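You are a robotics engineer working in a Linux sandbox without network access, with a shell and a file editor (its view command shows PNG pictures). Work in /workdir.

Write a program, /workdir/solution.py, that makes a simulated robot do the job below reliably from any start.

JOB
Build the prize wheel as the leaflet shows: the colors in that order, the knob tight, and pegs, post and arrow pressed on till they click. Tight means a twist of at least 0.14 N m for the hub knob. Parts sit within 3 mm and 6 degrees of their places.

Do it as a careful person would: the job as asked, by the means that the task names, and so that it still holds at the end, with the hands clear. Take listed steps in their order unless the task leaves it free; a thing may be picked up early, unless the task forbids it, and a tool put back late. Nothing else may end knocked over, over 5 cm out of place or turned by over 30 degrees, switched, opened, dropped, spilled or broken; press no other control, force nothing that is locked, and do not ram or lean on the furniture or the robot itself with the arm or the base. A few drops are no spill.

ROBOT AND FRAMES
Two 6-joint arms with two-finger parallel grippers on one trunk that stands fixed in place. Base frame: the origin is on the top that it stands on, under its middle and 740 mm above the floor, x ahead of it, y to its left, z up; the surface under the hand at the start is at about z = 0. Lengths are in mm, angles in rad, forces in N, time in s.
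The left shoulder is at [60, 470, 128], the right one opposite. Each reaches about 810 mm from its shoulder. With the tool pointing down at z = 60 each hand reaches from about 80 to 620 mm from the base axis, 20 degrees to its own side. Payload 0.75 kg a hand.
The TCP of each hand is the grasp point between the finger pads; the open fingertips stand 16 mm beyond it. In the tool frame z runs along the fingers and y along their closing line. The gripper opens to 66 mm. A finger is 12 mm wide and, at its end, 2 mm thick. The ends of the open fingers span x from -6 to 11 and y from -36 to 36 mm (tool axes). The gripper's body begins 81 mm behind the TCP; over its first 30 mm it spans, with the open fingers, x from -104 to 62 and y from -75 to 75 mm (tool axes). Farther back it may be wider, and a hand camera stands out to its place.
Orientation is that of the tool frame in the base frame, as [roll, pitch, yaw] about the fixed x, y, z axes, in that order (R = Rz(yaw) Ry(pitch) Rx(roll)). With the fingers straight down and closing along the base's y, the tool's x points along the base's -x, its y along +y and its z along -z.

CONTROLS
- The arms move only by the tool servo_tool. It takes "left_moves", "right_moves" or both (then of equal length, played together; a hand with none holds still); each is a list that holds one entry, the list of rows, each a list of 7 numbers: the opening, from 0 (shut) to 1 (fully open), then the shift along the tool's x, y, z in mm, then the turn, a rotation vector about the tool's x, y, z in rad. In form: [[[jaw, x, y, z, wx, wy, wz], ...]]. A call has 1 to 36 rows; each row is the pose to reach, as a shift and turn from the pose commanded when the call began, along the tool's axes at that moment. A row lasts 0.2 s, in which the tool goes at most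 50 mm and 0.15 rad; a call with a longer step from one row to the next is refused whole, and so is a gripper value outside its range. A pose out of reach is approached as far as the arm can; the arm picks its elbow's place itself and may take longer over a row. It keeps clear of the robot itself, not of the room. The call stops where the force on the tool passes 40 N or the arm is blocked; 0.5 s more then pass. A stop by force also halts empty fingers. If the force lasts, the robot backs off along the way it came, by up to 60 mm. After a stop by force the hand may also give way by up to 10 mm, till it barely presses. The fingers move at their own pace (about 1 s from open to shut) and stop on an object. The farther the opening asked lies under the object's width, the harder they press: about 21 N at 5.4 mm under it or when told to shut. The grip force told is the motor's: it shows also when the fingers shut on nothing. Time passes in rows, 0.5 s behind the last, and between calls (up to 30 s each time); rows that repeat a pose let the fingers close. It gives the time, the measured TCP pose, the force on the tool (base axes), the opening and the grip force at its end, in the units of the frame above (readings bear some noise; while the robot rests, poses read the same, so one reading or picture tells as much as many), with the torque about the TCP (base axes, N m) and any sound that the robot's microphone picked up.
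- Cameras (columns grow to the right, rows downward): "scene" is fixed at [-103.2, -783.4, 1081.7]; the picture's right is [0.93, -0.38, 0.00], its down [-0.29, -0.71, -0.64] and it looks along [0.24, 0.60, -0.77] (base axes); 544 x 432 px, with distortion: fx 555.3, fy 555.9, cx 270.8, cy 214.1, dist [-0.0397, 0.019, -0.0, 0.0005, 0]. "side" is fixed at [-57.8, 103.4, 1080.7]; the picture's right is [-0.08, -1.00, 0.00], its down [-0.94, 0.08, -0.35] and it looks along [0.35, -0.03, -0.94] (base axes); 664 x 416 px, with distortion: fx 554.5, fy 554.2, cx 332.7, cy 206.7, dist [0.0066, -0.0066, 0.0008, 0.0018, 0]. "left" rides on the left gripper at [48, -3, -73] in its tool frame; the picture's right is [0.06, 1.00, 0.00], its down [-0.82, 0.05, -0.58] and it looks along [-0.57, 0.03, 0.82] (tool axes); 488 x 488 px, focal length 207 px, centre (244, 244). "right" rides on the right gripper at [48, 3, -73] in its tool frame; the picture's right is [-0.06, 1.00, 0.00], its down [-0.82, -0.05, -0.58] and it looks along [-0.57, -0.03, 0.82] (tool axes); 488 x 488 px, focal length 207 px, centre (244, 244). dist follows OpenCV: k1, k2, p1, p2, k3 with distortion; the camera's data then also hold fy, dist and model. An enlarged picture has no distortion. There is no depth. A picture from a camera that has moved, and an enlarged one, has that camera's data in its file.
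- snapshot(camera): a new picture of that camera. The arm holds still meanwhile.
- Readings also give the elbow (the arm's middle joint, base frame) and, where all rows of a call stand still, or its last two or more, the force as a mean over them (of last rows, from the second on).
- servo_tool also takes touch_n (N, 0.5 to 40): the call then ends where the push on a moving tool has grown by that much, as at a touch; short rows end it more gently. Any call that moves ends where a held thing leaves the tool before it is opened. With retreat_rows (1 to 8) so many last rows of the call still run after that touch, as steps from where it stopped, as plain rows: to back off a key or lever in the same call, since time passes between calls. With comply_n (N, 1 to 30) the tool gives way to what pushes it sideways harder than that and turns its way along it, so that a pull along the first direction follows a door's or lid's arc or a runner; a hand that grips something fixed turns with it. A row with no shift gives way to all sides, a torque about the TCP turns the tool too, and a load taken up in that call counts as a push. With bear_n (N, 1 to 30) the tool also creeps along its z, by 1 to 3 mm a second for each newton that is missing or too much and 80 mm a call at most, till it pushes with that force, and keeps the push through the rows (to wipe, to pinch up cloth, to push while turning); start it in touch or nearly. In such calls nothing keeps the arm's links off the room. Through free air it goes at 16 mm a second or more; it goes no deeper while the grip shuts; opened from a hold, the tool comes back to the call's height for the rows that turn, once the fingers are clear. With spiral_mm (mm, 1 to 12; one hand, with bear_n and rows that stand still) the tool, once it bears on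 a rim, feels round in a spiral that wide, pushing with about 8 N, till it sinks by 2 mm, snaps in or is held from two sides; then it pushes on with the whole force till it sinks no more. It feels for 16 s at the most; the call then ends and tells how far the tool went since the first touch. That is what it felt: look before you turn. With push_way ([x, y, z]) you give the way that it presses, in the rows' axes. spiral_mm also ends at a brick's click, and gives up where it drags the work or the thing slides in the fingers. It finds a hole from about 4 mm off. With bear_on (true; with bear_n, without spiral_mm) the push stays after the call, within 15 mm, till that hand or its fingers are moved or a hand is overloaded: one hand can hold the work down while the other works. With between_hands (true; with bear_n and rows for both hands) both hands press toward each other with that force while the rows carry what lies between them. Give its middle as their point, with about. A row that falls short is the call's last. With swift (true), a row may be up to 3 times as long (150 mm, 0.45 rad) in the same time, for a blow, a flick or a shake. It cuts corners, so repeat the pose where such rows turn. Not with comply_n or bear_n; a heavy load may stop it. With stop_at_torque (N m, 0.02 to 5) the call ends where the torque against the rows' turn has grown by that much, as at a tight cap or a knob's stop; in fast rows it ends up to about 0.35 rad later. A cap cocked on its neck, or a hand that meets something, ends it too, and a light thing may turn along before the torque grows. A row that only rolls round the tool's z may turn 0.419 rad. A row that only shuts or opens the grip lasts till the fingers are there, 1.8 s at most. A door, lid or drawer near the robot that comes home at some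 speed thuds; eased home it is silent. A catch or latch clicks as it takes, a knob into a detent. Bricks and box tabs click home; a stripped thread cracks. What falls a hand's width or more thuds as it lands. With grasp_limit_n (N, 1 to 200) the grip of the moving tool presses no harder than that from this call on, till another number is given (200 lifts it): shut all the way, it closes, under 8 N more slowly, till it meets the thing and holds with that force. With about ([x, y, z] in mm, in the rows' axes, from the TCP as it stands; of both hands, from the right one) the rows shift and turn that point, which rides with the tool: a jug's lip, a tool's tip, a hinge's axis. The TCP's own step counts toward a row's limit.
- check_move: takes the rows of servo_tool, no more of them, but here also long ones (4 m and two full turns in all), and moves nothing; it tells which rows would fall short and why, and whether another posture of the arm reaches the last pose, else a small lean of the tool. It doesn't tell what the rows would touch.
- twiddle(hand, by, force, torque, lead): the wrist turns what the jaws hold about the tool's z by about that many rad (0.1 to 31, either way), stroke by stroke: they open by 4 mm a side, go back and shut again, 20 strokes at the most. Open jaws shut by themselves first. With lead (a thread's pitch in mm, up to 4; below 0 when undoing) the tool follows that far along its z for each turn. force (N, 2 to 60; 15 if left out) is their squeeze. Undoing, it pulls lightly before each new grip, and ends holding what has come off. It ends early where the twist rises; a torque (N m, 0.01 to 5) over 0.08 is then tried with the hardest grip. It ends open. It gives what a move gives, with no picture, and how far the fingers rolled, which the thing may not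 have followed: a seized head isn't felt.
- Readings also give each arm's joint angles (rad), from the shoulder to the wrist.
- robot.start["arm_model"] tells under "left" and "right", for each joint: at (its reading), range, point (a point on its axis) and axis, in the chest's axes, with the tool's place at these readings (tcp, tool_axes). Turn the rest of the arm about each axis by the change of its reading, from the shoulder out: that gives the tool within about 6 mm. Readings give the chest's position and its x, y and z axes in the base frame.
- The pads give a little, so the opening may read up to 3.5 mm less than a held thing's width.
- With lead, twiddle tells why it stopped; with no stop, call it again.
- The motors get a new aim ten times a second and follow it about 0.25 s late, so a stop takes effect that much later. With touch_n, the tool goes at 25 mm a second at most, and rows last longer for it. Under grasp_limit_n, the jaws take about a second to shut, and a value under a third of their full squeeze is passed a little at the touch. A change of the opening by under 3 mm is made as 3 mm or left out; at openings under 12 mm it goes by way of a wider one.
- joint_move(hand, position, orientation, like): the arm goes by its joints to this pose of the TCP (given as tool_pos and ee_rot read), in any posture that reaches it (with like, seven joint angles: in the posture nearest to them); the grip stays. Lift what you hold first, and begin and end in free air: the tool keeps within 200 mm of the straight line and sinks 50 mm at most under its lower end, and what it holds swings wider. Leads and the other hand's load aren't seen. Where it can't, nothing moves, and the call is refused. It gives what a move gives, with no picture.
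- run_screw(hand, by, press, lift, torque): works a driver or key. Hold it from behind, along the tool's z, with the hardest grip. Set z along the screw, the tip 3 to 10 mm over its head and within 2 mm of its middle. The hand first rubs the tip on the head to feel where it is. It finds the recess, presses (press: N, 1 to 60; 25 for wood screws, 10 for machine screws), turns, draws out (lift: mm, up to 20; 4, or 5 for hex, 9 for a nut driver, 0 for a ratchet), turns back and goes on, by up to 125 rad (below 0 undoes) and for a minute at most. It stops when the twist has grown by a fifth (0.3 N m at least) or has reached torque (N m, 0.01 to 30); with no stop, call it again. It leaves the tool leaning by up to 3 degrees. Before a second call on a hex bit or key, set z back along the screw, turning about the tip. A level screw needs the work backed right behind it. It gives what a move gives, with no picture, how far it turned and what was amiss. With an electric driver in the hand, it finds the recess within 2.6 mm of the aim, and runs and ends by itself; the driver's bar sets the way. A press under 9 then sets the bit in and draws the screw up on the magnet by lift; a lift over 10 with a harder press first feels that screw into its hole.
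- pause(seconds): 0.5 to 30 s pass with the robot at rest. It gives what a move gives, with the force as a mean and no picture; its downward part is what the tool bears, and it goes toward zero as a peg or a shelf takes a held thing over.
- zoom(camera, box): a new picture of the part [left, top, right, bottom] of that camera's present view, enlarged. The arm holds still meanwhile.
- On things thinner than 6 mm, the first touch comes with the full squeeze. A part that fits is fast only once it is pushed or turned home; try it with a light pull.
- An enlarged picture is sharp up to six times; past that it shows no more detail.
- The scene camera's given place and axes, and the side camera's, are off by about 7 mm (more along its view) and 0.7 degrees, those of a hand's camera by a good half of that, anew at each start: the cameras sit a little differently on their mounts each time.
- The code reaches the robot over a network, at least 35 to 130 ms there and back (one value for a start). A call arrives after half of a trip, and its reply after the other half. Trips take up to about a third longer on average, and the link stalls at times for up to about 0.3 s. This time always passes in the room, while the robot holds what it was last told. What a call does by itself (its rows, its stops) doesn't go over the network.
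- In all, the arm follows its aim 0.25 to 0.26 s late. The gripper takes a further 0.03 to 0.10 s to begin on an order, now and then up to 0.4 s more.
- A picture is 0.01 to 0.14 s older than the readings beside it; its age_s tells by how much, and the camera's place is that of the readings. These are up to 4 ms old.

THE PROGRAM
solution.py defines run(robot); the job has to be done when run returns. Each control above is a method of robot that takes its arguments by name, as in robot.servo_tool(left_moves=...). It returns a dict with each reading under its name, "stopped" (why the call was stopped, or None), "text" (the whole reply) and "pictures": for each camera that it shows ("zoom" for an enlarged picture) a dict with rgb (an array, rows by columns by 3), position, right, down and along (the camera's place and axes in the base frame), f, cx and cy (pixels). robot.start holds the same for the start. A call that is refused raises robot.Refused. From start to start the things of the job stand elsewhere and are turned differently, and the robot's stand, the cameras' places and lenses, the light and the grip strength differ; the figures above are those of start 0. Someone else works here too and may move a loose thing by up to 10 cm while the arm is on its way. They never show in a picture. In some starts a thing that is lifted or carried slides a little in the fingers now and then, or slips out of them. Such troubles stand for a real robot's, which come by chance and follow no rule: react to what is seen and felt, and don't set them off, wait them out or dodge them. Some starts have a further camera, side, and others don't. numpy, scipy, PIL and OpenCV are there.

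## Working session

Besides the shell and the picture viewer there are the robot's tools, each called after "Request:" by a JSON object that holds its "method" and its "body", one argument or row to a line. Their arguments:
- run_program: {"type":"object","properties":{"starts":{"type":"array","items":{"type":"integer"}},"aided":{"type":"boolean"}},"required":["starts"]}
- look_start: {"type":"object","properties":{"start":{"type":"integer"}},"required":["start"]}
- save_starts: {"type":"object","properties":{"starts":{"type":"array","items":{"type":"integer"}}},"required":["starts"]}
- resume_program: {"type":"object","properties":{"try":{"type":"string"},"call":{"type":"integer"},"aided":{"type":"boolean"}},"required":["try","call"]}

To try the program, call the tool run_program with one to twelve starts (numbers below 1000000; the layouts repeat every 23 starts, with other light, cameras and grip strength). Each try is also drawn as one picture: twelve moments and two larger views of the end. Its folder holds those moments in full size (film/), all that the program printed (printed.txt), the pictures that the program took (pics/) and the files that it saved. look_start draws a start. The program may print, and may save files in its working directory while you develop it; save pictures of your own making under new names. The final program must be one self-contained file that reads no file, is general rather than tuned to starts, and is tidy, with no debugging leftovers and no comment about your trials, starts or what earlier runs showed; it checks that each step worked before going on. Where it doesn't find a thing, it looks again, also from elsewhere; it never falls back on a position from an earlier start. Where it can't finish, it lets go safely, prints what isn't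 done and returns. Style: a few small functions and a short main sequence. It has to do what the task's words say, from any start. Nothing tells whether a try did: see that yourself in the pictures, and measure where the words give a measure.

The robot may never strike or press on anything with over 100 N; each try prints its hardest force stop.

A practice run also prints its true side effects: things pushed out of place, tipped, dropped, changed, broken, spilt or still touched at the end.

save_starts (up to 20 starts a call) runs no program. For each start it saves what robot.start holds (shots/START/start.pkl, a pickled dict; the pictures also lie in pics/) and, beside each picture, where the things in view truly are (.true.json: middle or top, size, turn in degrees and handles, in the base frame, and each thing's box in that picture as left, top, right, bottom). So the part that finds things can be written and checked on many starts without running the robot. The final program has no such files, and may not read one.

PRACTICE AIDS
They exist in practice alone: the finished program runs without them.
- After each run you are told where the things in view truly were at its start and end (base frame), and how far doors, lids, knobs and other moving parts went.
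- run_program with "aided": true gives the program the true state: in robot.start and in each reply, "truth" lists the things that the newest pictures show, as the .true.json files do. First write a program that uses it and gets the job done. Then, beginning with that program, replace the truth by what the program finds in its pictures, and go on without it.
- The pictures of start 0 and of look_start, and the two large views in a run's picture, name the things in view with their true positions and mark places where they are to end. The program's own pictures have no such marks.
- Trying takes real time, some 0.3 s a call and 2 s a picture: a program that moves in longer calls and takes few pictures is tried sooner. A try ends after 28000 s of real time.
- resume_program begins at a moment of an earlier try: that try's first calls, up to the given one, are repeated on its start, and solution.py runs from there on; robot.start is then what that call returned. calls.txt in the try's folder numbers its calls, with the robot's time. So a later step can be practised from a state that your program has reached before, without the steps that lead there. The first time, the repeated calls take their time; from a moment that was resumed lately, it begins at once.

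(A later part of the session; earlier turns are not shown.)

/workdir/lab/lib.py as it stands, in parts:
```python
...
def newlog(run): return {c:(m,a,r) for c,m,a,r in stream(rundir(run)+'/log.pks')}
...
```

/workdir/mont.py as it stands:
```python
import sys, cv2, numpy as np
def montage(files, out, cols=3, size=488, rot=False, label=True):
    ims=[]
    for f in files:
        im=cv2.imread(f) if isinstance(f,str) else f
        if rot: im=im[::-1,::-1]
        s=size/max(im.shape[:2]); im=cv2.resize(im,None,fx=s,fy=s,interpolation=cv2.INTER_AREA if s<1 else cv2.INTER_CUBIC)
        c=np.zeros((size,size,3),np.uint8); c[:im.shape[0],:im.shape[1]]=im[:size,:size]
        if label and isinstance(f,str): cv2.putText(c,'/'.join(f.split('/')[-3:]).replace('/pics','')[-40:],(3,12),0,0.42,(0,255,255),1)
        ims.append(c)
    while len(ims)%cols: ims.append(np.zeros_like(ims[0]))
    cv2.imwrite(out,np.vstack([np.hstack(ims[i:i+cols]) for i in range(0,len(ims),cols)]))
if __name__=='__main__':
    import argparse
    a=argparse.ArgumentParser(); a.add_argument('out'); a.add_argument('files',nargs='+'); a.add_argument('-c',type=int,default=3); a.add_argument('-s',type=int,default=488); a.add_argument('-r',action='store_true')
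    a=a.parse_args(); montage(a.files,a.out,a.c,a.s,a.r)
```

Request:
{"method": "run_program", "body": {
  "starts": [17,18,19,20,22,35,36,37,38,39,44],
  "aided": true
}}

```text
start 17: the program ran to its end; ended at 1816 s after 1166 calls; force stops 0; side effects: none; picture: runs/046_start17/film.png
truly, at the start (base frame, mm): wheel base middle [353.0, -27.0, 37.0], turned -172.0 degrees; thrust bearing middle [113.0, 294.0, 6.0], turned -39.0 degrees; prize wheel disc middle [415.0, 256.0, 15.0], turned -94.0 degrees; red wedge middle [123.0, -340.0, 7.0], turned -178.0 degrees; blue wedge middle [421.0, -337.0, 7.0], turned 160.0 degrees; yellow wedge middle [329.0, -220.0, 7.0], turned 112.0 degrees; purple wedge middle [296.0, -362.0, 7.0], turned -90.0 degrees; orange wedge middle [79.0, -107.0, 7.0], turned -164.0 degrees; green wedge middle [513.0, -436.0, 7.0], turned 13.0 degrees; wheel peg middle [94.0, 67.0, 7.0], turned -139.0 degrees; wheel peg middle [259.0, -176.0, 7.0], turned 99.0 degrees; wheel peg middle [343.0, 121.0, 7.0], turned 178.0 degrees; wheel peg middle [187.0, -231.0, 7.0], turned -168.0 degrees; wheel peg middle [103.0, -12.0, 7.0], turned -94.0 degrees; wheel peg middle [182.0, -185.0, 7.0], turned -101.0 degrees; hub knob middle [168.0, 4.0, 11.0], turned 41.0 degrees
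truly, at the end (base frame, mm): wheel base middle [353.0, -27.0, 37.0], turned -172.0 degrees; thrust bearing middle [390.0, -22.0, 24.0], turned -178.0 degrees; prize wheel disc middle [390.0, -22.0, 45.0], turned -170.0 degrees; red wedge middle [380.0, 36.0, 44.0], turned -171.0 degrees; blue wedge middle [334.0, -1.0, 44.0], turned -110.0 degrees; yellow wedge middle [344.0, -60.0, 44.0], turned -50.0 degrees; purple wedge middle [400.0, -81.0, 44.0], turned 9.0 degrees; orange wedge middle [445.0, -43.0, 44.0], turned 70.0 degrees; green wedge middle [435.0, 16.0, 44.0], turned 129.0 degrees; wheel peg middle [297.0, -38.0, 53.0], turned 144.0 degrees; wheel peg middle [422.0, 66.0, 53.0], turned 72.0 degrees; wheel peg middle [482.0, -6.0, 53.0], turned 58.0 degrees; wheel peg middle [357.0, -110.0, 53.0], turned -81.0 degrees; wheel peg middle [329.0, 51.0, 53.0], turned 176.0 degrees; wheel peg middle [450.0, -94.0, 53.0], turned -27.0 degrees; hub knob middle [390.0, -22.0, 72.0], turned -36.0 degrees

start 18: the program ran to its end; ended at 1751 s after 927 calls; force stops 0; side effects: none; picture: runs/046_start18/film.png
truly, at the start (base frame, mm): wheel base middle [340.0, -53.0, 37.0], turned -90.0 degrees; thrust bearing middle [492.0, 68.0, 6.0], turned -116.0 degrees; prize wheel disc middle [469.0, 319.0, 15.0], turned -147.0 degrees; red wedge middle [201.0, -455.0, 7.0], turned 107.0 degrees; blue wedge middle [351.0, -309.0, 7.0], turned -95.0 degrees; yellow wedge middle [53.0, -148.0, 7.0], turned 152.0 degrees; purple wedge middle [535.0, -424.0, 7.0], turned 60.0 degrees; orange wedge middle [191.0, 18.0, 7.0], turned 69.0 degrees; green wedge middle [320.0, -505.0, 7.0], turned -128.0 degrees; wheel peg middle [470.0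, -95.0, 7.0], turned -82.0 degrees; wheel peg middle [49.0, 272.0, 7.0], turned 143.0 degrees; wheel peg middle [447.0, -210.0, 7.0], turned -157.0 degrees; wheel peg middle [186.0, 170.0, 7.0], turned 123.0 degrees; wheel peg middle [300.0, 169.0, 7.0], turned -3.0 degrees; wheel peg middle [514.0, -313.0, 7.0], turned -170.0 degrees; hub knob middle [243.0, 135.0, 11.0], turned -35.0 degrees
truly, at the end (base frame, mm): wheel base middle [340.0, -53.0, 37.0], turned -90.0 degrees; thrust bearing middle [340.0, -15.0, 24.0], turned -82.0 degrees; prize wheel disc middle [340.0, -15.0, 45.0], turned -152.0 degrees; red wedge middle [280.0, -13.0, 44.0], turned -91.0 degrees; blue wedge middle [308.0, -65.0, 44.0], turned -32.0 degrees; yellow wedge middle [368.0, -67.0, 44.0], turned 28.0 degrees; purple wedge middle [400.0, -16.0, 44.0], turned 89.0 degrees; orange wedge middle [371.0, 36.0, 44.0], turned 149.0 degrees; green wedge middle [312.0, 38.0, 44.0], turned -152.0 degrees; wheel peg middle [337.0, -109.0, 53.0], turned -74.0 degrees; wheel peg middle [257.0, -59.0, 53.0], turned 163.0 degrees; wheel peg middle [420.0, -64.0, 53.0], turned -21.0 degrees; wheel peg middle [423.0, 29.0, 53.0], turned 61.0 degrees; wheel peg middle [343.0, 79.0, 53.0], turned 62.0 degrees; wheel peg middle [260.0, 35.0, 53.0], turned 142.0 degrees; hub knob middle [340.0, -15.0, 72.0], turned -28.0 degrees
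trouble with the bearing: the left arm stopped in row 9 (left hand): the held thing left the tool; the commanded pose is now the measured one
trouble with the arrow: the base is not where it was

start 19: the program ran to its end; ended at 2030 s after 1112 calls; force stops 0; side effects: none; picture: runs/046_start19/film.png
truly, at the start (base frame, mm): wheel base middle [344.0, -30.0, 37.0], turned -178.0 degrees; thrust bearing middle [341.0, 486.0, 6.0], turned -79.0 degrees; prize wheel disc middle [352.0, 277.0, 15.0], turned -84.0 degrees; red wedge middle [167.0, -348.0, 7.0], turned -150.0 degrees; blue wedge middle [357.0, -184.0, 7.0], turned -163.0 degrees; yellow wedge middle [95.0, -112.0, 7.0], turned -115.0 degrees; purple wedge middle [507.0, -201.0, 7.0], turned 49.0 degrees; orange wedge middle [5.0, -108.0, 7.0], turned -84.0 degrees; green wedge middle [215.0, -220.0, 7.0], turned -108.0 degrees; wheel peg middle [9.0, 316.0, 7.0], turned 48.0 degrees; wheel peg middle [181.0, 153.0, 7.0], turned 83.0 degrees; wheel peg middle [418.0, 97.0, 7.0], turned 53.0 degrees; wheel peg middle [177.0, -28.0, 7.0], turned 102.0 degrees; wheel peg middle [219.0, 102.0, 7.0], turned -2.0 degrees; wheel peg middle [-36.0, -242.0, 7.0], turned -130.0 degrees; hub knob middle [159.0, 204.0, 11.0], turned 31.0 degrees
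truly, at the end (base frame, mm): wheel base middle [344.0, -30.0, 37.0], turned -178.0 degrees; thrust bearing middle [381.0, -29.0, 24.0], turned -179.0 degrees; prize wheel disc middle [381.0, -29.0, 45.0], turned -56.0 degrees; red wedge middle [377.0, 30.0, 44.0], turned -176.0 degrees; blue wedge middle [328.0, -4.0, 44.0], turned -116.0 degrees; yellow wedge middle [332.0, -63.0, 44.0], turned -56.0 degrees; purple wedge middle [385.0, -89.0, 44.0], turned 4.0 degrees; orange wedge middle [434.0, -56.0, 44.0], turned 64.0 degrees; green wedge middle [430.0, 4.0, 44.0], turned 124.0 degrees; wheel peg middle [422.0, 55.0, 53.0], turned 108.0 degrees; wheel peg middle [287.0, -36.0, 53.0], turned -177.0 degrees; wheel peg middle [329.0, 49.0, 53.0], turned 103.0 degrees; wheel peg middle [434.0, -107.0, 53.0], turned -58.0 degrees; wheel peg middle [340.0, -114.0, 53.0], turned -106.0 degrees; wheel peg middle [475.0, -23.0, 53.0], turned 109.0 degrees; hub knob middle [382.0, -29.0, 72.0], turned 11.0 degrees
trouble with the peg: no hand can mount the peg

start 20: the program ran to its end; ended at 1844 s after 1087 calls; force stops 0; side effects: none; picture: runs/046_start20/film.png
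truly, at the start (base frame, mm): wheel base middle [413.0, 41.0, 37.0], turned -99.0 degrees; thrust bearing middle [149.0, 137.0, 6.0], turned 7.0 degrees; prize wheel disc middle [426.0, 392.0, 15.0], turned -83.0 degrees; red wedge middle [252.0, -278.0, 7.0], turned -152.0 degrees; blue wedge middle [561.0, -312.0, 7.0], turned 78.0 degrees; yellow wedge middle [255.0, -148.0, 7.0], turned -87.0 degrees; purple wedge middle [390.0, -256.0, 7.0], turned 65.0 degrees; orange wedge middle [45.0, -179.0, 7.0], turned -156.0 degrees; green wedge middle [442.0, -368.0, 7.0], turned 2.0 degrees; wheel peg middle [317.0, -134.0, 7.0], turned -78.0 degrees; wheel peg middle [275.0, 73.0, 7.0], turned -44.0 degrees; wheel peg middle [254.0, 431.0, 7.0], turned 34.0 degrees; wheel peg middle [70.0, 145.0, 7.0], turned 82.0 degrees; wheel peg middle [100.0, 7.0, 7.0], turned -64.0 degrees; wheel peg middle [258.0, 178.0, 7.0], turned 19.0 degrees; hub knob middle [264.0, 509.0, 11.0], turned 26.0 degrees
truly, at the end (base frame, mm): wheel base middle [413.0, 41.0, 37.0], turned -99.0 degrees; thrust bearing middle [419.0, 78.0, 24.0], turned 32.0 degrees; prize wheel disc middle [419.0, 78.0, 45.0], turned -107.0 degrees; red wedge middle [362.0, 95.0, 44.0], turned -107.0 degrees; blue wedge middle [376.0, 37.0, 44.0], turned -47.0 degrees; yellow wedge middle [432.0, 21.0, 44.0], turned 13.0 degrees; purple wedge middle [475.0, 61.0, 44.0], turned 73.0 degrees; orange wedge middle [461.0, 118.0, 44.0], turned 133.0 degrees; green wedge middle [405.0, 136.0, 44.0], turned -167.0 degrees; wheel peg middle [510.0, 100.0, 53.0], turned 87.0 degrees; wheel peg middle [392.0, -12.0, 53.0], turned -93.0 degrees; wheel peg middle [354.0, 146.0, 54.0], turned 122.0 degrees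; wheel peg middle [483.0, 10.0, 53.0], turned -90.0 degrees; wheel peg middle [327.0, 56.0, 53.0], turned -178.0 degrees; wheel peg middle [446.0, 168.0, 53.0], turned 45.0 degrees; hub knob middle [419.0, 78.0, 72.0], turned -14.0 degrees
trouble with the peg: the peg does not click

start 22: the program ran to its end; ended at 3077 s after 1404 calls; force stops 0; side effects: none; picture: runs/046_start22/film.png
truly, at the start (base frame, mm): wheel base middle [300.0, 26.0, 37.0], turned -94.0 degrees; thrust bearing middle [157.0, 75.0, 6.0], turned 108.0 degrees; prize wheel disc middle [392.0, 419.0, 15.0], turned 108.0 degrees; red wedge middle [369.0, -313.0, 7.0], turned 93.0 degrees; blue wedge middle [401.0, -194.0, 7.0], turned 26.0 degrees; yellow wedge middle [81.0, -123.0, 7.0], turned 13.0 degrees; purple wedge middle [564.0, -224.0, 7.0], turned -107.0 degrees; orange wedge middle [248.0, -193.0, 7.0], turned 136.0 degrees; green wedge middle [132.0, -242.0, 7.0], turned -43.0 degrees; wheel peg middle [485.0, 105.0, 7.0], turned 104.0 degrees; wheel peg middle [488.0, -156.0, 7.0], turned -175.0 degrees; wheel peg middle [358.0, 220.0, 7.0], turned 74.0 degrees; wheel peg middle [104.0, 6.0, 7.0], turned 95.0 degrees; wheel peg middle [421.0, -116.0, 7.0], turned -115.0 degrees; wheel peg middle [449.0, 140.0, 7.0], turned 51.0 degrees; hub knob middle [275.0, 231.0, 11.0], turned -133.0 degrees
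truly, at the end (base frame, mm): wheel base middle [300.0, 26.0, 37.0], turned -94.0 degrees; thrust bearing middle [303.0, 64.0, 24.0], turned 128.0 degrees; prize wheel disc middle [303.0, 64.0, 45.0], turned 83.0 degrees; red wedge middle [244.0, 71.0, 44.0], turned -97.0 degrees; blue wedge middle [268.0, 16.0, 44.0], turned -37.0 degrees; yellow wedge middle [326.0, 9.0, 44.0], turned 23.0 degrees; purple wedge middle [362.0, 56.0, 44.0], turned 83.0 degrees; orange wedge middle [340.0, 111.0, 44.0], turned 143.0 degrees; green wedge middle [280.0, 118.0, 44.0], turned -157.0 degrees; wheel peg middle [228.0, 121.0, 53.0], turned 144.0 degrees; wheel peg middle [292.0, -29.0, 53.0], turned -66.0 degrees; wheel peg middle [217.0, 27.0, 53.0], turned -134.0 degrees; wheel peg middle [390.0, 100.0, 53.0], turned 17.0 degrees; wheel peg middle [397.0, 18.0, 6.0], turned 176.0 degrees; wheel peg middle [315.0, 157.0, 53.0], turned 51.0 degrees; hub knob middle [303.0, 64.0, 72.0], turned -155.0 degrees
trouble with the bearing: the left arm stopped in row 8 (left hand): the held thing left the tool; the commanded pose is now the measured one
trouble with the peg: the right arm stopped in row 17 (right hand): the held thing left the tool; the commanded pose is now the measured one
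trouble with the peg: there is no room for the peg
trouble with the peg: there is no room for the peg
trouble with the peg: there is no room for the peg
trouble with the peg: there is no room for the peg
trouble with the peg: there is no room for the peg
trouble with the peg: there is no room for the peg
trouble with the peg: no hand can reach the peg
not done: 1 x peg
not done: 1 x post
not done: 1 x arrow

start 35: the program ran to its end; ended at 1704 s after 983 calls; force stops 0; side effects: none; picture: runs/046_start35/film.png
truly, at the start (base frame, mm): wheel base middle [340.0, -53.0, 37.0], turned -90.0 degrees; thrust bearing middle [203.0, -63.0, 6.0], turned -33.0 degrees; prize wheel disc middle [401.0, 262.0, 15.0], turned 164.0 degrees; red wedge middle [177.0, -376.0, 7.0], turned 80.0 degrees; blue wedge middle [460.0, -245.0, 7.0], turned 124.0 degrees; yellow wedge middle [80.0, -128.0, 7.0], turned 90.0 degrees; purple wedge middle [419.0, -399.0, 7.0], turned 78.0 degrees; orange wedge middle [320.0, -248.0, 7.0], turned 96.0 degrees; green wedge middle [329.0, -433.0, 7.0], turned -92.0 degrees; wheel peg middle [134.0, -32.0, 7.0], turned 31.0 degrees; wheel peg middle [202.0, -192.0, 7.0], turned 177.0 degrees; wheel peg middle [510.0, -49.0, 7.0], turned -138.0 degrees; wheel peg middle [351.0, -332.0, 7.0], turned 56.0 degrees; wheel peg middle [201.0, 15.0, 7.0], turned 45.0 degrees; wheel peg middle [229.0, 225.0, 7.0], turned -138.0 degrees; hub knob middle [52.0, 197.0, 11.0], turned -59.0 degrees
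truly, at the end (base frame, mm): wheel base middle [340.0, -53.0, 37.0], turned -90.0 degrees; thrust bearing middle [340.0, -15.0, 24.0], turned -39.0 degrees; prize wheel disc middle [340.0, -15.0, 45.0], turned -154.0 degrees; red wedge middle [281.0, -11.0, 44.0], turned -94.0 degrees; blue wedge middle [307.0, -65.0, 44.0], turned -34.0 degrees; yellow wedge middle [366.0, -69.0, 44.0], turned 26.0 degrees; purple wedge middle [399.0, -20.0, 44.0], turned 86.0 degrees; orange wedge middle [373.0, 34.0, 44.0], turned 146.0 degrees; green wedge middle [314.0, 38.0, 44.0], turned -154.0 degrees; wheel peg middle [418.0, -68.0, 53.0], turned -33.0 degrees; wheel peg middle [424.0, 26.0, 53.0], turned 58.0 degrees; wheel peg middle [333.0, -109.0, 53.0], turned -50.0 degrees; wheel peg middle [255.0, -56.0, 53.0], turned 177.0 degrees; wheel peg middle [346.0, 78.0, 53.0], turned 72.0 degrees; wheel peg middle [262.0, 37.0, 53.0], turned 174.0 degrees; hub knob middle [340.0, -15.0, 72.0], turned -24.0 degrees

start 36: the program ran to its end; ended at 1850 s after 1125 calls; force stops 0; side effects: none; picture: runs/046_start36/film.png
truly, at the start (base frame, mm): wheel base middle [314.0, -12.0, 37.0], turned -90.0 degrees; thrust bearing middle [502.0, -75.0, 6.0], turned -67.0 degrees; prize wheel disc middle [371.0, 242.0, 15.0], turned -85.0 degrees; red wedge middle [274.0, -413.0, 7.0], turned 43.0 degrees; blue wedge middle [355.0, -239.0, 7.0], turned 69.0 degrees; yellow wedge middle [244.0, -217.0, 7.0], turned 74.0 degrees; purple wedge middle [608.0, -308.0, 7.0], turned 0.0 degrees; orange wedge middle [425.0, -484.0, 7.0], turned 174.0 degrees; green wedge middle [48.0, -107.0, 7.0], turned -159.0 degrees; wheel peg middle [81.0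, 253.0, 7.0], turned 53.0 degrees; wheel peg middle [147.0, 157.0, 7.0], turned -4.0 degrees; wheel peg middle [98.0, -225.0, 7.0], turned 144.0 degrees; wheel peg middle [194.0, -112.0, 7.0], turned 94.0 degrees; wheel peg middle [452.0, -218.0, 7.0], turned -150.0 degrees; wheel peg middle [164.0, 87.0, 7.0], turned -66.0 degrees; hub knob middle [173.0, 364.0, 11.0], turned 2.0 degrees
truly, at the end (base frame, mm): wheel base middle [314.0, -12.0, 37.0], turned -90.0 degrees; thrust bearing middle [314.0, 26.0, 24.0], turned -67.0 degrees; prize wheel disc middle [314.0, 26.0, 45.0], turned -90.0 degrees; red wedge middle [255.0, 25.0, 44.0], turned -90.0 degrees; blue wedge middle [284.0, -26.0, 44.0], turned -30.0 degrees; yellow wedge middle [344.0, -26.0, 44.0], turned 29.0 degrees; purple wedge middle [373.0, 26.0, 44.0], turned 90.0 degrees; orange wedge middle [344.0, 78.0, 44.0], turned 150.0 degrees; green wedge middle [285.0, 78.0, 44.0], turned -150.0 degrees; wheel peg middle [396.0, 73.0, 53.0], turned 59.0 degrees; wheel peg middle [395.0, -21.0, 53.0], turned -61.0 degrees; wheel peg middle [314.0, -68.0, 53.0], turned -61.0 degrees; wheel peg middle [314.0, 120.0, 53.0], turned 69.0 degrees; wheel peg middle [233.0, -21.0, 53.0], turned -148.0 degrees; wheel peg middle [233.0, 73.0, 53.0], turned -179.0 degrees; hub knob middle [314.0, 26.0, 72.0], turned -29.0 degrees
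trouble with the peg: the peg sits badly in the hand

start 37: the program ran to its end; ended at 1718 s after 1102 calls; force stops 0; side effects: none; picture: runs/046_start37/film.png
truly, at the start (base frame, mm): wheel base middle [317.0, 55.0, 37.0], turned -95.0 degrees; thrust bearing middle [451.0, 207.0, 6.0], turned -135.0 degrees; prize wheel disc middle [404.0, 367.0, 15.0], turned -78.0 degrees; red wedge middle [99.0, -162.0, 7.0], turned 76.0 degrees; blue wedge middle [387.0, -130.0, 7.0], turned 177.0 degrees; yellow wedge middle [545.0, -236.0, 7.0], turned -98.0 degrees; purple wedge middle [224.0, -177.0, 7.0], turned -58.0 degrees; orange wedge middle [126.0, -337.0, 7.0], turned 128.0 degrees; green wedge middle [255.0, -306.0, 7.0], turned -1.0 degrees; wheel peg middle [295.0, -182.0, 7.0], turned -98.0 degrees; wheel peg middle [144.0, 240.0, 7.0], turned 168.0 degrees; wheel peg middle [386.0, -264.0, 7.0], turned 152.0 degrees; wheel peg middle [468.0, -18.0, 7.0], turned 142.0 degrees; wheel peg middle [121.0, 60.0, 7.0], turned 149.0 degrees; wheel peg middle [367.0, -336.0, 7.0], turned 81.0 degrees; hub knob middle [41.0, 336.0, 11.0], turned -94.0 degrees
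truly, at the end (base frame, mm): wheel base middle [316.0, 55.0, 37.0], turned -95.0 degrees; thrust bearing middle [319.0, 92.0, 24.0], turned -140.0 degrees; prize wheel disc middle [320.0, 92.0, 45.0], turned -95.0 degrees; red wedge middle [260.0, 98.0, 44.0], turned -95.0 degrees; blue wedge middle [285.0, 43.0, 44.0], turned -35.0 degrees; yellow wedge middle [345.0, 38.0, 44.0], turned 26.0 degrees; purple wedge middle [379.0, 87.0, 44.0], turned 85.0 degrees; orange wedge middle [353.0, 142.0, 44.0], turned 145.0 degrees; green wedge middle [294.0, 146.0, 44.0], turned -155.0 degrees; wheel peg middle [397.0, 39.0, 53.0], turned -59.0 degrees; wheel peg middle [328.0, 186.0, 53.0], turned -52.0 degrees; wheel peg middle [312.0, -1.0, 53.0], turned -65.0 degrees; wheel peg middle [242.0, 146.0, 54.0], turned 179.0 degrees; wheel peg middle [405.0, 132.0, 53.0], turned 24.0 degrees; wheel peg middle [235.0, 52.0, 53.0], turned -156.0 degrees; hub knob middle [320.0, 92.0, 72.0], turned -20.0 degrees

start 38: the program ran to its end; ended at 1747 s after 1077 calls; force stops 0; side effects: none; picture: runs/046_start38/film.png
truly, at the start (base frame, mm): wheel base middle [316.0, -72.0, 37.0], turned -82.0 degrees; thrust bearing middle [189.0, 148.0, 6.0], turned 46.0 degrees; prize wheel disc middle [443.0, 368.0, 15.0], turned -121.0 degrees; red wedge middle [241.0, -474.0, 7.0], turned 130.0 degrees; blue wedge middle [492.0, -26.0, 7.0], turned 90.0 degrees; yellow wedge middle [66.0, -235.0, 7.0], turned -3.0 degrees; purple wedge middle [570.0, -406.0, 7.0], turned 138.0 degrees; orange wedge middle [419.0, -293.0, 7.0], turned -114.0 degrees; green wedge middle [424.0, -505.0, 7.0], turned -86.0 degrees; wheel peg middle [454.0, -110.0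, 7.0], turned 23.0 degrees; wheel peg middle [167.0, -147.0, 7.0], turned 78.0 degrees; wheel peg middle [442.0, 89.0, 7.0], turned -102.0 degrees; wheel peg middle [283.0, 152.0, 7.0], turned 178.0 degrees; wheel peg middle [358.0, -387.0, 7.0], turned -29.0 degrees; wheel peg middle [471.0, -181.0, 7.0], turned 166.0 degrees; hub knob middle [140.0, 363.0, 11.0], turned 115.0 degrees
truly, at the end (base frame, mm): wheel base middle [316.0, -72.0, 37.0], turned -82.0 degrees; thrust bearing middle [310.0, -35.0, 24.0], turned 90.0 degrees; prize wheel disc middle [310.0, -35.0, 45.0], turned -139.0 degrees; red wedge middle [252.0, -47.0, 44.0], turned -79.0 degrees; blue wedge middle [291.0, -92.0, 44.0], turned -19.0 degrees; yellow wedge middle [350.0, -80.0, 44.0], turned 41.0 degrees; purple wedge middle [369.0, -24.0, 44.0], turned 100.0 degrees; orange wedge middle [331.0, 21.0, 44.0], turned 161.0 degrees; green wedge middle [272.0, 10.0, 44.0], turned -140.0 degrees; wheel peg middle [293.0, 58.0, 53.0], turned 55.0 degrees; wheel peg middle [328.0, -127.0, 53.0], turned -64.0 degrees; wheel peg middle [382.0, 26.0, 53.0], turned 55.0 degrees; wheel peg middle [222.0, -4.0, 53.0], turned 156.0 degrees; wheel peg middle [399.0, -66.0, 53.0], turned -45.0 degrees; wheel peg middle [239.0, -96.0, 53.0], turned -172.0 degrees; hub knob middle [310.0, -35.0, 72.0], turned 59.0 degrees

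start 39: the program ran to its end; ended at 1947 s after 1265 calls; force stops 0; side effects: none; picture: runs/046_start39/film.png
truly, at the start (base frame, mm): wheel base middle [314.0, 58.0, 37.0], turned -94.0 degrees; thrust bearing middle [77.0, 215.0, 6.0], turned 108.0 degrees; prize wheel disc middle [411.0, 327.0, 15.0], turned 174.0 degrees; red wedge middle [131.0, -356.0, 7.0], turned -11.0 degrees; blue wedge middle [539.0, -293.0, 7.0], turned 7.0 degrees; yellow wedge middle [161.0, -144.0, 7.0], turned 92.0 degrees; purple wedge middle [334.0, -392.0, 7.0], turned 51.0 degrees; orange wedge middle [470.0, -157.0, 7.0], turned -45.0 degrees; green wedge middle [315.0, -141.0, 7.0], turned 12.0 degrees; wheel peg middle [236.0, -115.0, 7.0], turned -134.0 degrees; wheel peg middle [436.0, 23.0, 7.0], turned 117.0 degrees; wheel peg middle [187.0, 96.0, 7.0], turned -142.0 degrees; wheel peg middle [87.0, -212.0, 7.0], turned 144.0 degrees; wheel peg middle [107.0, -272.0, 7.0], turned -121.0 degrees; wheel peg middle [83.0, 129.0, 7.0], turned -13.0 degrees; hub knob middle [207.0, 302.0, 11.0], turned -125.0 degrees
truly, at the end (base frame, mm): wheel base middle [314.0, 59.0, 37.0], turned -94.0 degrees; thrust bearing middle [316.0, 96.0, 24.0], turned 140.0 degrees; prize wheel disc middle [316.0, 96.0, 45.0], turned 145.0 degrees; red wedge middle [257.0, 101.0, 44.0], turned -95.0 degrees; blue wedge middle [283.0, 48.0, 44.0], turned -35.0 degrees; yellow wedge middle [341.0, 42.0, 44.0], turned 24.0 degrees; purple wedge middle [375.0, 91.0, 44.0], turned 85.0 degrees; orange wedge middle [350.0, 144.0, 44.0], turned 145.0 degrees; green wedge middle [291.0, 150.0, 44.0], turned -155.0 degrees; wheel peg middle [231.0, 57.0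, 53.0], turned -160.0 degrees; wheel peg middle [393.0, 42.0, 53.0], turned -42.0 degrees; wheel peg middle [240.0, 150.0, 53.0], turned 174.0 degrees; wheel peg middle [308.0, 2.0, 53.0], turned -54.0 degrees; wheel peg middle [325.0, 190.0, 53.0], turned 65.0 degrees; wheel peg middle [402.0, 135.0, 53.0], turned 65.0 degrees; hub knob middle [317.0, 96.0, 72.0], turned -113.0 degrees
trouble with the disc: the left arm stopped in row 9 (left hand): the held thing left the tool; the commanded pose is now the measured one
trouble with the post: the post does not click

start 44: the program ran to its end; ended at 2060 s after 1179 calls; force stops 0; side effects: none; picture: runs/046_start44/film.png
truly, at the start (base frame, mm): wheel base middle [379.0, 76.0, 37.0], turned -52.0 degrees; thrust bearing middle [120.0, 206.0, 6.0], turned 1.0 degrees; prize wheel disc middle [502.0, 424.0, 15.0], turned -164.0 degrees; red wedge middle [455.0, -258.0, 7.0], turned -27.0 degrees; blue wedge middle [420.0, -154.0, 7.0], turned -51.0 degrees; yellow wedge middle [153.0, -72.0, 7.0], turned 170.0 degrees; purple wedge middle [198.0, -184.0, 7.0], turned -153.0 degrees; orange wedge middle [328.0, -344.0, 7.0], turned -108.0 degrees; green wedge middle [65.0, -219.0, 7.0], turned 81.0 degrees; wheel peg middle [184.0, 231.0, 7.0], turned 20.0 degrees; wheel peg middle [290.0, 381.0, 7.0], turned 27.0 degrees; wheel peg middle [322.0, 264.0, 7.0], turned -10.0 degrees; wheel peg middle [310.0, -246.0, 7.0], turned 90.0 degrees; wheel peg middle [327.0, -128.0, 7.0], turned 28.0 degrees; wheel peg middle [175.0, 166.0, 7.0], turned 114.0 degrees; hub knob middle [60.0, 284.0, 11.0], turned -62.0 degrees
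truly, at the end (base frame, mm): wheel base middle [379.0, 76.0, 37.0], turned -52.0 degrees; thrust bearing middle [356.0, 106.0, 24.0], turned 29.0 degrees; prize wheel disc middle [356.0, 106.0, 45.0], turned 129.0 degrees; red wedge middle [310.0, 68.0, 44.0], turned -51.0 degrees; blue wedge middle [365.0, 47.0, 44.0], turned 9.0 degrees; yellow wedge middle [411.0, 85.0, 44.0], turned 69.0 degrees; purple wedge middle [402.0, 144.0, 44.0], turned 130.0 degrees; orange wedge middle [346.0, 164.0, 44.0], turned -171.0 degrees; green wedge middle [301.0, 127.0, 44.0], turned -111.0 degrees; wheel peg middle [389.0, 194.0, 53.0], turned 70.0 degrees; wheel peg middle [263.0, 91.0, 53.0], turned -169.0 degrees; wheel peg middle [296.0, 179.0, 54.0], turned 171.0 degrees; wheel peg middle [449.0, 121.0, 53.0], turned -17.0 degrees; wheel peg middle [323.0, 18.0, 53.0], turned -176.0 degrees; wheel peg middle [416.0, 33.0, 53.0], turned -64.0 degrees; hub knob middle [356.0, 106.0, 72.0], turned -21.0 degrees
trouble with the peg: the disc is not where it was
trouble with the peg: the peg does not click
```

```bash
cd /workdir; grep -n "TROUBLE\|FURTHER" runs/046_start*/dbg.txt | cut -c1-150; grep -v "hover\|push\|sink\|dip\|TEXT\|  down\|roll" runs/046_start22/dbg.txt | awk '$1>700' | cut -c1-140 | head -150
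```

```text
runs/046_start18/dbg.txt:25:  84 TROUBLE the left arm stopped in row 9 (left hand): the held thing left the tool; the commanded pose is now the measur
runs/046_start18/dbg.txt:378: 856 TROUBLE the base is not where it was
runs/046_start19/dbg.txt:368: 908 TROUBLE no hand can mount the peg
runs/046_start20/dbg.txt:291: 674 TROUBLE the peg does not click
runs/046_start22/dbg.txt:31: 102 TROUBLE the left arm stopped in row 8 (left hand): the held thing left the tool; the commanded pose is now the measur
runs/046_start22/dbg.txt:310: 808 TROUBLE the right arm stopped in row 17 (right hand): the held thing left the tool; the commanded pose is now the me
runs/046_start22/dbg.txt:374: 953 TROUBLE there is no room for the peg
runs/046_start22/dbg.txt:448:1126 TROUBLE there is no room for the peg
runs/046_start22/dbg.txt:455:1151 TROUBLE there is no room for the peg
runs/046_start22/dbg.txt:462:1176 TROUBLE there is no room for the peg
runs/046_start22/dbg.txt:469:1201 TROUBLE there is no room for the peg
runs/046_start22/dbg.txt:476:1226 TROUBLE there is no room for the peg
runs/046_start22/dbg.txt:523:1344 TROUBLE no hand can reach the peg
runs/046_start36/dbg.txt:257: 703 TROUBLE the peg sits badly in the hand
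runs/046_start39/dbg.txt:44: 222 TROUBLE the left arm stopped in row 9 (left hand): the held thing left the tool; the commanded pose is now the measur
runs/046_start39/dbg.txt:405:1155 TROUBLE the post does not click
runs/046_start44/dbg.txt:330: 843 TROUBLE the disc is not where it was
runs/046_start44/dbg.txt:376: 940 TROUBLE the peg does not click
 [0.4  0.52 0.76]]
 [0.41 0.53 0.76]]
 [0.27 0.46 0.42]]
 [0.26 0.45 0.4 ]]
 701 grip 11.5 33.1
 703 hold peg 70 1.0 [-0.09  0.17  0.26 -0.   -0.    0.  ] 11.5 
 706 hold peg 72 1.0 [ 0.27  0.21 -0.41 -0.   -0.    0.  ] 11.5 
 707 locate disc 285 0.77 [ 0.32  0.27  1.22 -0.01  0.01  0.  ]
 709 hold peg 72 1.0 [-0.05  0.27  0.06 -0.   -0.01  0.01] 11.5 
 710 locate disc 589 0.78 [-0.08 -0.01  1.13 -0.01  0.01 -0.  ]
 725 CHECKPOINT peg cpu 166
 725 plan peg left 20 5.0 ('RELAY', array([409., 420.]))
 727 examine peg 89 0.94 [-13.84 -17.52  -0.2    0.     0.    -3.12]
 727 plan peg left 35 2.8 
 729 examine peg 103 1.0 [-0.23  0.12 -0.13 -0.    0.   -0.02]
 732 examine peg 104 1.0 [-0.7   0.04  0.56 -0.    0.    0.  ]
 737 grip 12.0 32.8
 739 hold peg 32 1.0 [-0.27  0.17 -0.21 -0.   -0.   -0.  ] 12.0 
 742 hold peg 33 1.0 [-0.31  0.22 -0.28 -0.   -0.01 -0.  ] 12.0 
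 743 locate disc 279 0.83 [-0.94  1.08  0.27 -0.01  0.    0.02]
 745 hold peg 33 1.0 [-0.33  0.21 -0.33 -0.   -0.01 -0.  ] 12.0 
 746 locate disc 410 0.87 [-0.07  0.01  0.47 -0.01  0.   -0.  ]
 762 CHECKPOINT peg cpu 171
 762 plan peg right 35 2.6 
 765 examine peg 106 1.0 [-0.68  0.3  -0.95 -0.   -0.   -0.01]
 768 examine peg 104 1.0 [-0.24 -0.35  0.71  0.   -0.    0.  ]
 772 grip 12.0 33.5
 774 hold peg 39 1.0 [-0.18  0.68 -0.12 -0.01 -0.   -0.01] 12.0 
 776 hold peg 40 1.0 [-0.19  0.52 -0.03 -0.    0.   -0.  ] 12.0 
 777 locate disc 234 0.87 [ 0.27 -1.83  1.03 -0.   -0.    0.03]
 779 hold peg 40 1.0 [-0.2   0.56 -0.08 -0.   -0.   -0.01] 12.0 
 780 locate disc 333 0.87 [ 0.21 -0.33  0.95  0.    0.   -0.  ]
 796 CHECKPOINT peg cpu 173
 796 plan peg right 40 3.1 
 799 examine peg 104 1.0 [-0.87  0.28 -0.03  0.   -0.    0.  ]
 802 examine peg 106 1.0 [ 0.09 -0.34  0.21  0.   -0.   -0.  ]
 806 grip 12.0 33.3
 808 TROUBLE the right arm stopped in row 17 (right hand): the held thing left the tool; the commanded pose is now the measured one
 808 CHECKPOINT trouble cpu 174
 827 locate disc 1965 0.77 [ 0.13  1.    0.91 -0.01 -0.   -0.02]
 827 locate base 452 0.88 [-0.04 -0.52 -0.45 -0.    0.    0.  ]
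 827 locate disc 2001 0.78 [ 0.03  0.5   0.95 -0.01 -0.   -0.  ]
 831 examine peg 0 0.0 [ 0.17 -0.08  0.    0.    0.    0.  ]
 835 found again? peg [ 420.04 -113.48] [399.58  23.76   6.41] 0.91
 838 examine peg 26 0.93 [  0.23 -17.65   0.08  -0.    -0.     2.87]
 844 found again? peg [ 420.04 -113.48] [377.06  -1.7   29.08] 0.8
 847 examine peg 25 0.81 [-0.72 -0.54 -0.12 -0.03 -0.08  0.01]
 847 found again? peg [ 420.04 -113.48] [357.81  -9.85  23.43] 0.75
 849 examine peg 62 1.0 [ 10.26 -15.6    0.3    0.09  -0.14   3.14]
 862 found again? peg [ 420.04 -113.48] [397.02  52.34   6.5 ] 1.0
 864 examine peg 0 0.0 [-0.  0.  0. -0. -0.  0.]
 866 found again? peg [ 420.04 -113.48] [329.2  -12.74  51.55] 0.96
 869 examine peg 37 0.73 [3.89 4.04 1.44 0.11 0.06 0.05]
 869 found again? peg [ 420.04 -113.48] [324.49  15.02  61.84] 0.96
 872 examine peg 45 0.75 [3.86 6.47 0.72 0.09 0.06 0.05]
 872 found again? peg [ 420.04 -113.48] [326.65  31.75  61.64] 0.92
 874 examine peg 28 0.47 [-0.42 -0.77 -0.45  0.04 -0.06  0.01]
 874 found again? peg [ 420.04 -113.48] [374.97 -21.21   6.52] 0.88
 877 examine peg 9 1.0 [-22.73   2.4   -0.02  -0.     0.    -3.08]
 877 found again? peg [ 420.04 -113.48] [400.82  99.01  26.58] 0.84
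 880 examine peg 32 0.89 [-1.76 -0.1  -0.05  0.03 -0.01  0.03]
 880 found again? peg [ 420.04 -113.48] [338.2  -12.29  47.36] 0.84
 883 examine peg 32 0.86 [ 0.29 10.86  1.11  0.1   0.05  0.04]
 883 plan peg left 35 2.8 
 886 examine peg 103 1.0 [-0.77  0.4   0.04  0.   -0.    0.  ]
 889 examine peg 103 0.99 [ 0.21 -0.18  0.56 -0.   -0.    0.  ]
 894 grip 12.0 33.2
 896 hold peg 33 1.0 [-0.32  0.42 -0.16 -0.    0.   -0.01] 12.0 
 899 hold peg 33 1.0 [-0.29  0.43 -0.17 -0.   -0.   -0.01] 12.0 
 900 locate disc 253 0.86 [-2.16  1.1   0.42 -0.    0.   -0.  ]
 902 hold peg 33 1.0 [-0.3   0.46 -0.22 -0.   -0.   -0.01] 12.0 
 903 locate disc 367 0.89 [ 0.13 -0.19  0.37 -0.    0.    0.  ]
 922 CHECKPOINT peg cpu 221
 922 plan peg left 35 2.0 
 925 examine peg 103 1.0 [-0.9   0.1  -0.06  0.   -0.   -0.01]
 928 examine peg 104 1.0 [-0.11 -0.01  0.51 -0.    0.    0.  ]
 932 grip 12.0 33.0
 934 hold peg 33 1.0 [ 0.14  0.23 -0.02  0.   -0.01  0.  ] 11.8 
 936 hold peg 33 1.0 [ 0.26  0.23  0.18 -0.    0.   -0.  ] 11.8 
 937 locate disc 229 0.85 [ 1.82 -1.87  1.11 -0.   -0.   -0.04]
 939 hold peg 33 1.0 [ 0.28  0.41  0.13 -0.   -0.   -0.01] 11.8 
 940 locate disc 351 0.84 [ 0.06 -0.21  1.06 -0.   -0.    0.  ]
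 949 CHECKPOINT peg cpu 224
 953 examine peg 35 0.9 [-0.15  0.11  0.92 -0.02 -0.    0.01]
 953 TROUBLE there is no room for the peg
 953 CHECKPOINT trouble cpu 224
 972 locate disc 1611 0.73 [ 0.62  1.22  1.2  -0.01 -0.   -0.02]
 972 locate base 424 0.81 [-0.32 -0.21 -0.43 -0.01 -0.    0.  ]
 972 locate disc 1638 0.74 [ 0.28  0.16  1.27 -0.01 -0.    0.  ]
 976 examine peg 114 0.81 [  8.77 -21.77   5.04  -0.07   0.21  -3.13]
 978 examine peg 108 0.79 [-0.16  0.22  0.88  0.01 -0.   -0.01]
 980 found again? peg [337.74  -3.27] [324.91   8.24  61.46] 0.81
 983 examine peg 39 0.67 [ 3.79  8.13  1.5   0.05 -0.02 -0.03]
 987 found again? peg [337.74  -3.27] [400.22  22.98   6.42] 0.83
 991 examine peg 26 0.96 [ -4.07 -21.52   0.08  -0.    -0.     2.96]
 994 found again? peg [337.74  -3.27] [398.11 113.83  28.92] 0.84
 997 examine peg 33 0.87 [-2.98 -2.25  0.04  0.05 -0.01  0.  ]
 997 found again? peg [337.74  -3.27] [393.91 128.38  23.5 ] 0.76
 999 examine peg 85 0.91 [-3.16  6.03 -0.56 -0.03  0.   -0.31]
1001 found again? peg [337.74  -3.27] [386.48  14.54   6.51] 0.74
1003 examine peg 0 0.0 [ 0.   -0.   -0.01  0.    0.    0.  ]
1003 found again? peg [337.74  -3.27] [381.96  32.     6.51] 0.71
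1005 examine peg 0 0.0 [ 0.   -0.   -0.01  0.    0.   -0.  ]
1015 found again? peg [337.74  -3.27] [670.56 325.79  10.95] 0.7
1017 examine peg 38 0.51 [ 4.53 -0.47  0.02 -0.    0.   -0.1 ]
1019 found again? peg [337.74  -3.27] [393.07  18.38   6.51] 1.0
1021 examine peg 11 0.85 [ 1.3  -1.65 -0.   -0.   -0.   -0.23]
1021 found again? peg [337.74  -3.27] [398.33  52.49   6.51] 0.96
1023 examine peg 0 0.0 [-0.    0.   -0.01 -0.   -0.    0.  ]
1025 found again? peg [337.74  -3.27] [321.91  14.77  61.91] 0.96
1027 examine peg 41 0.72 [ 1.58  5.15 -0.66  0.06  0.03  0.13]
1027 found again? peg [337.74  -3.27] [324.61  31.61  61.49] 0.93
1029 examine peg 27 0.47 [-0.64 -0.61 -0.41 -0.02 -0.02  0.03]
1029 found again? peg [337.74  -3.27] [320.42 -18.38  46.33] 0.86
1032 examine peg 75 0.8 [  6.65 -11.4    1.31   0.08  -0.3    3.04]
1032 found again? peg [337.74  -3.27] [323.97  17.11  58.2 ] 0.86
1035 examine peg 78 0.67 [17.75  4.64 -1.62  0.13 -0.09 -3.12]
1035 found again? peg [337.74  -3.27] [403.6   96.95  26.42] 0.84
1037 examine peg 32 0.91 [-3.06 -1.48 -0.11  0.01 -0.02  0.08]
1039 examine peg 33 0.94 [-0.33 -1.12  0.03 -0.01  0.04 -0.01]
1050 found again? peg [400.42  94.37] [355.91 150.55   6.49] 0.81
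1052 examine peg 31 1.0 [-20.25   7.45   0.01  -0.     0.     3.1 ]
1052 found again? peg [400.42  94.37] [396.55 109.64  11.  ] 0.78
1054 examine peg 30 0.83 [-0.56 -0.09  0.    0.   -0.    0.02]
1065 found again? peg [400.42  94.37] [322.1   13.9   61.55] 0.96
1067 examine peg 35 0.6 [ 4.63  3.99 -0.11 -0.   -0.06  0.12]
1067 found again? peg [400.42  94.37] [325.01  31.29  61.78] 0.93
1069 examine peg 34 0.54 [ 4.66  3.86  0.24 -0.03  0.    0.01]
1069 found again? peg [400.42  94.37] [329.91   3.15  59.31] 0.89
1071 examine peg 79 0.7 [21.18  8.41  2.54  0.06  0.02 -3.05]
1071 found again? peg [400.42  94.37] [324.26  17.32  59.32] 0.84
1073 examine peg 98 0.77 [ 6.18 -0.94 -1.16  0.13  0.    0.08]
1073 found again? peg [400.42  94.37] [335.04  19.35  61.56] 0.81
1075 examine peg 46 0.78 [-7.85 -0.71 -0.06 -0.    0.04 -0.01]
1075 found again? peg [400.42  94.37] [340.06  -9.12  51.32] 0.81
1078 examine peg 33 0.67 [ 2.44  4.51  0.88  0.08  0.06 -0.04]
1078 found again? peg [400.42  94.37] [402.03  96.23  28.88] 0.78
1081 examine peg 32 0.91 [-1.31 -0.04 -0.08 -0.01 -0.08  0.05]
1081 found again? peg [400.42  94.37] [349.84  -9.7   44.99] 0.74
1084 examine peg 50 0.89 [ 4.46 -8.46  0.18 -0.12  0.21 -3.13]
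1087 examine peg 0 0.0 [-15.13  25.58  -0.31  -0.    -0.     3.14]
1089 found again? peg [343.12   0.64] [315.66  30.11  58.48] 0.72
1091 examine peg 59 0.66 [-2.04  3.78 -0.98  0.01 -0.05  0.01]
1105 found again? peg [343.12   0.64] [678.6  327.45  11.  ] 0.7
1107 examine peg 38 0.48 [-1.07 -0.29  0.02 -0.    0.   -0.  ]
1109 found again? peg [343.12   0.64] [396.78  50.37   6.5 ] 1.0
1111 examine peg 0 0.0 [-0.  0.  0. -0. -0.  0.]
1113 found again? peg [343.12   0.64] [321.92  14.87  61.92] 1.0
1115 examine peg 40 0.66 [ 6.    1.88  0.68 -0.02  0.02  0.01]
1115 found again? peg [343.12   0.64] [329.92   3.04  58.51] 0.94
```

```bash
cd /workdir/lab && cat show.py; python3 show.py 046_start22 816 820 827 835 838 849 883 953 991 -n; python3 - <<'E'
from lib import *
log=newlog('046_start22')
for c in (806,807,808,810,827,838,953,1126,1340):
    r=log[c][2]; T=r.get('truth'); T=T['things'] if isinstance(T,dict) else T
    print(c,log[c][0],[ (np.round(t['centre']).tolist(),t['yaw'],t['tilt']) for t in T if 'peg' in t['name']], r.get('right_tool_pos'))
E
```

```text
"""show.py run call call ... : pictures with the fitted edges"""
from lib import *
run=sys.argv[1]; calls=[int(c) for c in sys.argv[2:] if c.isdigit()]; log=newlog(run); F={}
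if os.path.exists(rundir(run)+'/fits.pks'):
    for v,d in fitviews(run,calls): F.setdefault(d['call'],[]).append((v,d))
ims=[]
for c in calls:
    if c in F and '-n' not in sys.argv:
        v=F[c][0][0]; im=draw(v,[(SHAPES[d['kind']],d['pose'],d['others']) for _,d in F[c]],1.0 if len(calls)>4 else 1.5); m=cv2.resize(v.free,im.shape[1::-1])==0; im[m]=im[m]*0.7+np.array([60,0,0])
    else: im=np.ascontiguousarray(pic(log[c][2])['rgb'][...,::-1])
    cv2.putText(im,str(c),(4,16),0,0.6,(0,255,255),2); ims.append(im)
n=len(ims); montage(ims,'/workdir/tmp/a.png',min(n,3) if n!=4 else 2,488 if n>4 or n==3 else 600)
806 servo_tool [([485.0, 105.0, 7.0], 104.0, 90), ([296.0, -30.0, 53.0], -63.0, 1), ([358.0, 220.0, 7.0], 74.0, 90), ([388.0, 105.0, 53.0], 20.0, 1), ([422.0, -117.0, 6.0], -25.0, 90), ([310.0, 158.0, 53.0], 55.0, 1)] [413.4, -118.5, 13.8]
807 servo_tool [([485.0, 105.0, 7.0], 104.0, 90), ([296.0, -30.0, 53.0], -63.0, 1), ([358.0, 220.0, 7.0], 74.0, 90), ([388.0, 105.0, 53.0], 20.0, 1), ([396.0, 18.0, 7.0], 175.0, 90), ([310.0, 158.0, 53.0], 55.0, 1)] [412.1, -119.9, 121.7]
808 joint_move [([485.0, 105.0, 7.0], 104.0, 90), ([296.0, -30.0, 53.0], -63.0, 1), ([358.0, 220.0, 7.0], 74.0, 90), ([388.0, 105.0, 53.0], 20.0, 1), ([397.0, 18.0, 6.0], 176.0, 90), ([310.0, 158.0, 53.0], 55.0, 1)] [412.0, -119.8, 121.7]
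810 servo_tool [([485.0, 105.0, 7.0], 104.0, 90), ([296.0, -30.0, 53.0], -63.0, 1), ([358.0, 220.0, 7.0], 74.0, 90), ([388.0, 105.0, 53.0], 20.0, 1), ([397.0, 18.0, 6.0], 176.0, 90), ([310.0, 158.0, 53.0], 55.0, 1)] [412.0, -120.0, 121.7]
827 zoom [([485.0, 105.0, 7.0], 104.0, 90), ([296.0, -30.0, 53.0], -63.0, 1), ([358.0, 220.0, 7.0], 74.0, 90), ([388.0, 105.0, 53.0], 20.0, 1), ([397.0, 18.0, 6.0], 176.0, 90), ([310.0, 158.0, 53.0], 55.0, 1)] None
838 zoom [([485.0, 105.0, 7.0], 104.0, 90), ([296.0, -30.0, 53.0], -63.0, 1), ([358.0, 220.0, 7.0], 74.0, 90), ([388.0, 105.0, 53.0], 20.0, 1), ([397.0, 18.0, 6.0], 176.0, 90), ([310.0, 158.0, 53.0], 55.0, 1)] None
953 zoom [([228.0, 121.0, 53.0], 144.0, 2), ([292.0, -29.0, 53.0], -66.0, 1), ([217.0, 27.0, 53.0], -134.0, 2), ([390.0, 100.0, 53.0], 17.0, 1), ([397.0, 18.0, 6.0], 176.0, 90), ([315.0, 157.0, 53.0], 51.0, 1)] None
1126 zoom [([228.0, 121.0, 53.0], 144.0, 2), ([292.0, -29.0, 53.0], -66.0, 1), ([217.0, 27.0, 53.0], -134.0, 2), ([390.0, 100.0, 53.0], 17.0, 1), ([397.0, 18.0, 6.0], 176.0, 90), ([315.0, 157.0, 53.0], 51.0, 1)] None
1340 zoom [([228.0, 121.0, 53.0], 144.0, 2), ([292.0, -29.0, 53.0], -66.0, 1), ([217.0, 27.0, 53.0], -134.0, 2), ([390.0, 100.0, 53.0], 17.0, 1), ([397.0, 18.0, 6.0], 176.0, 90), ([315.0, 157.0, 53.0], 51.0, 1)] NoneTraceback (most recent call last):
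  File "/workdir/lab/show.py", line 10, in <module>
    else: im=np.ascontiguousarray(pic(log[c][2])['rgb'][...,::-1])
                                  ~~~^^^^^^^^^^^
  File "/workdir/lab/lib.py", line 46, in pic
    def pic(r): return r['pictures'].get('zoom') or list(r['pictures'].values())[0]
                                                    ~~~~~~~~~~~~~~~~~~~~~~~~~~~~^^^
IndexError: list index out of range
```

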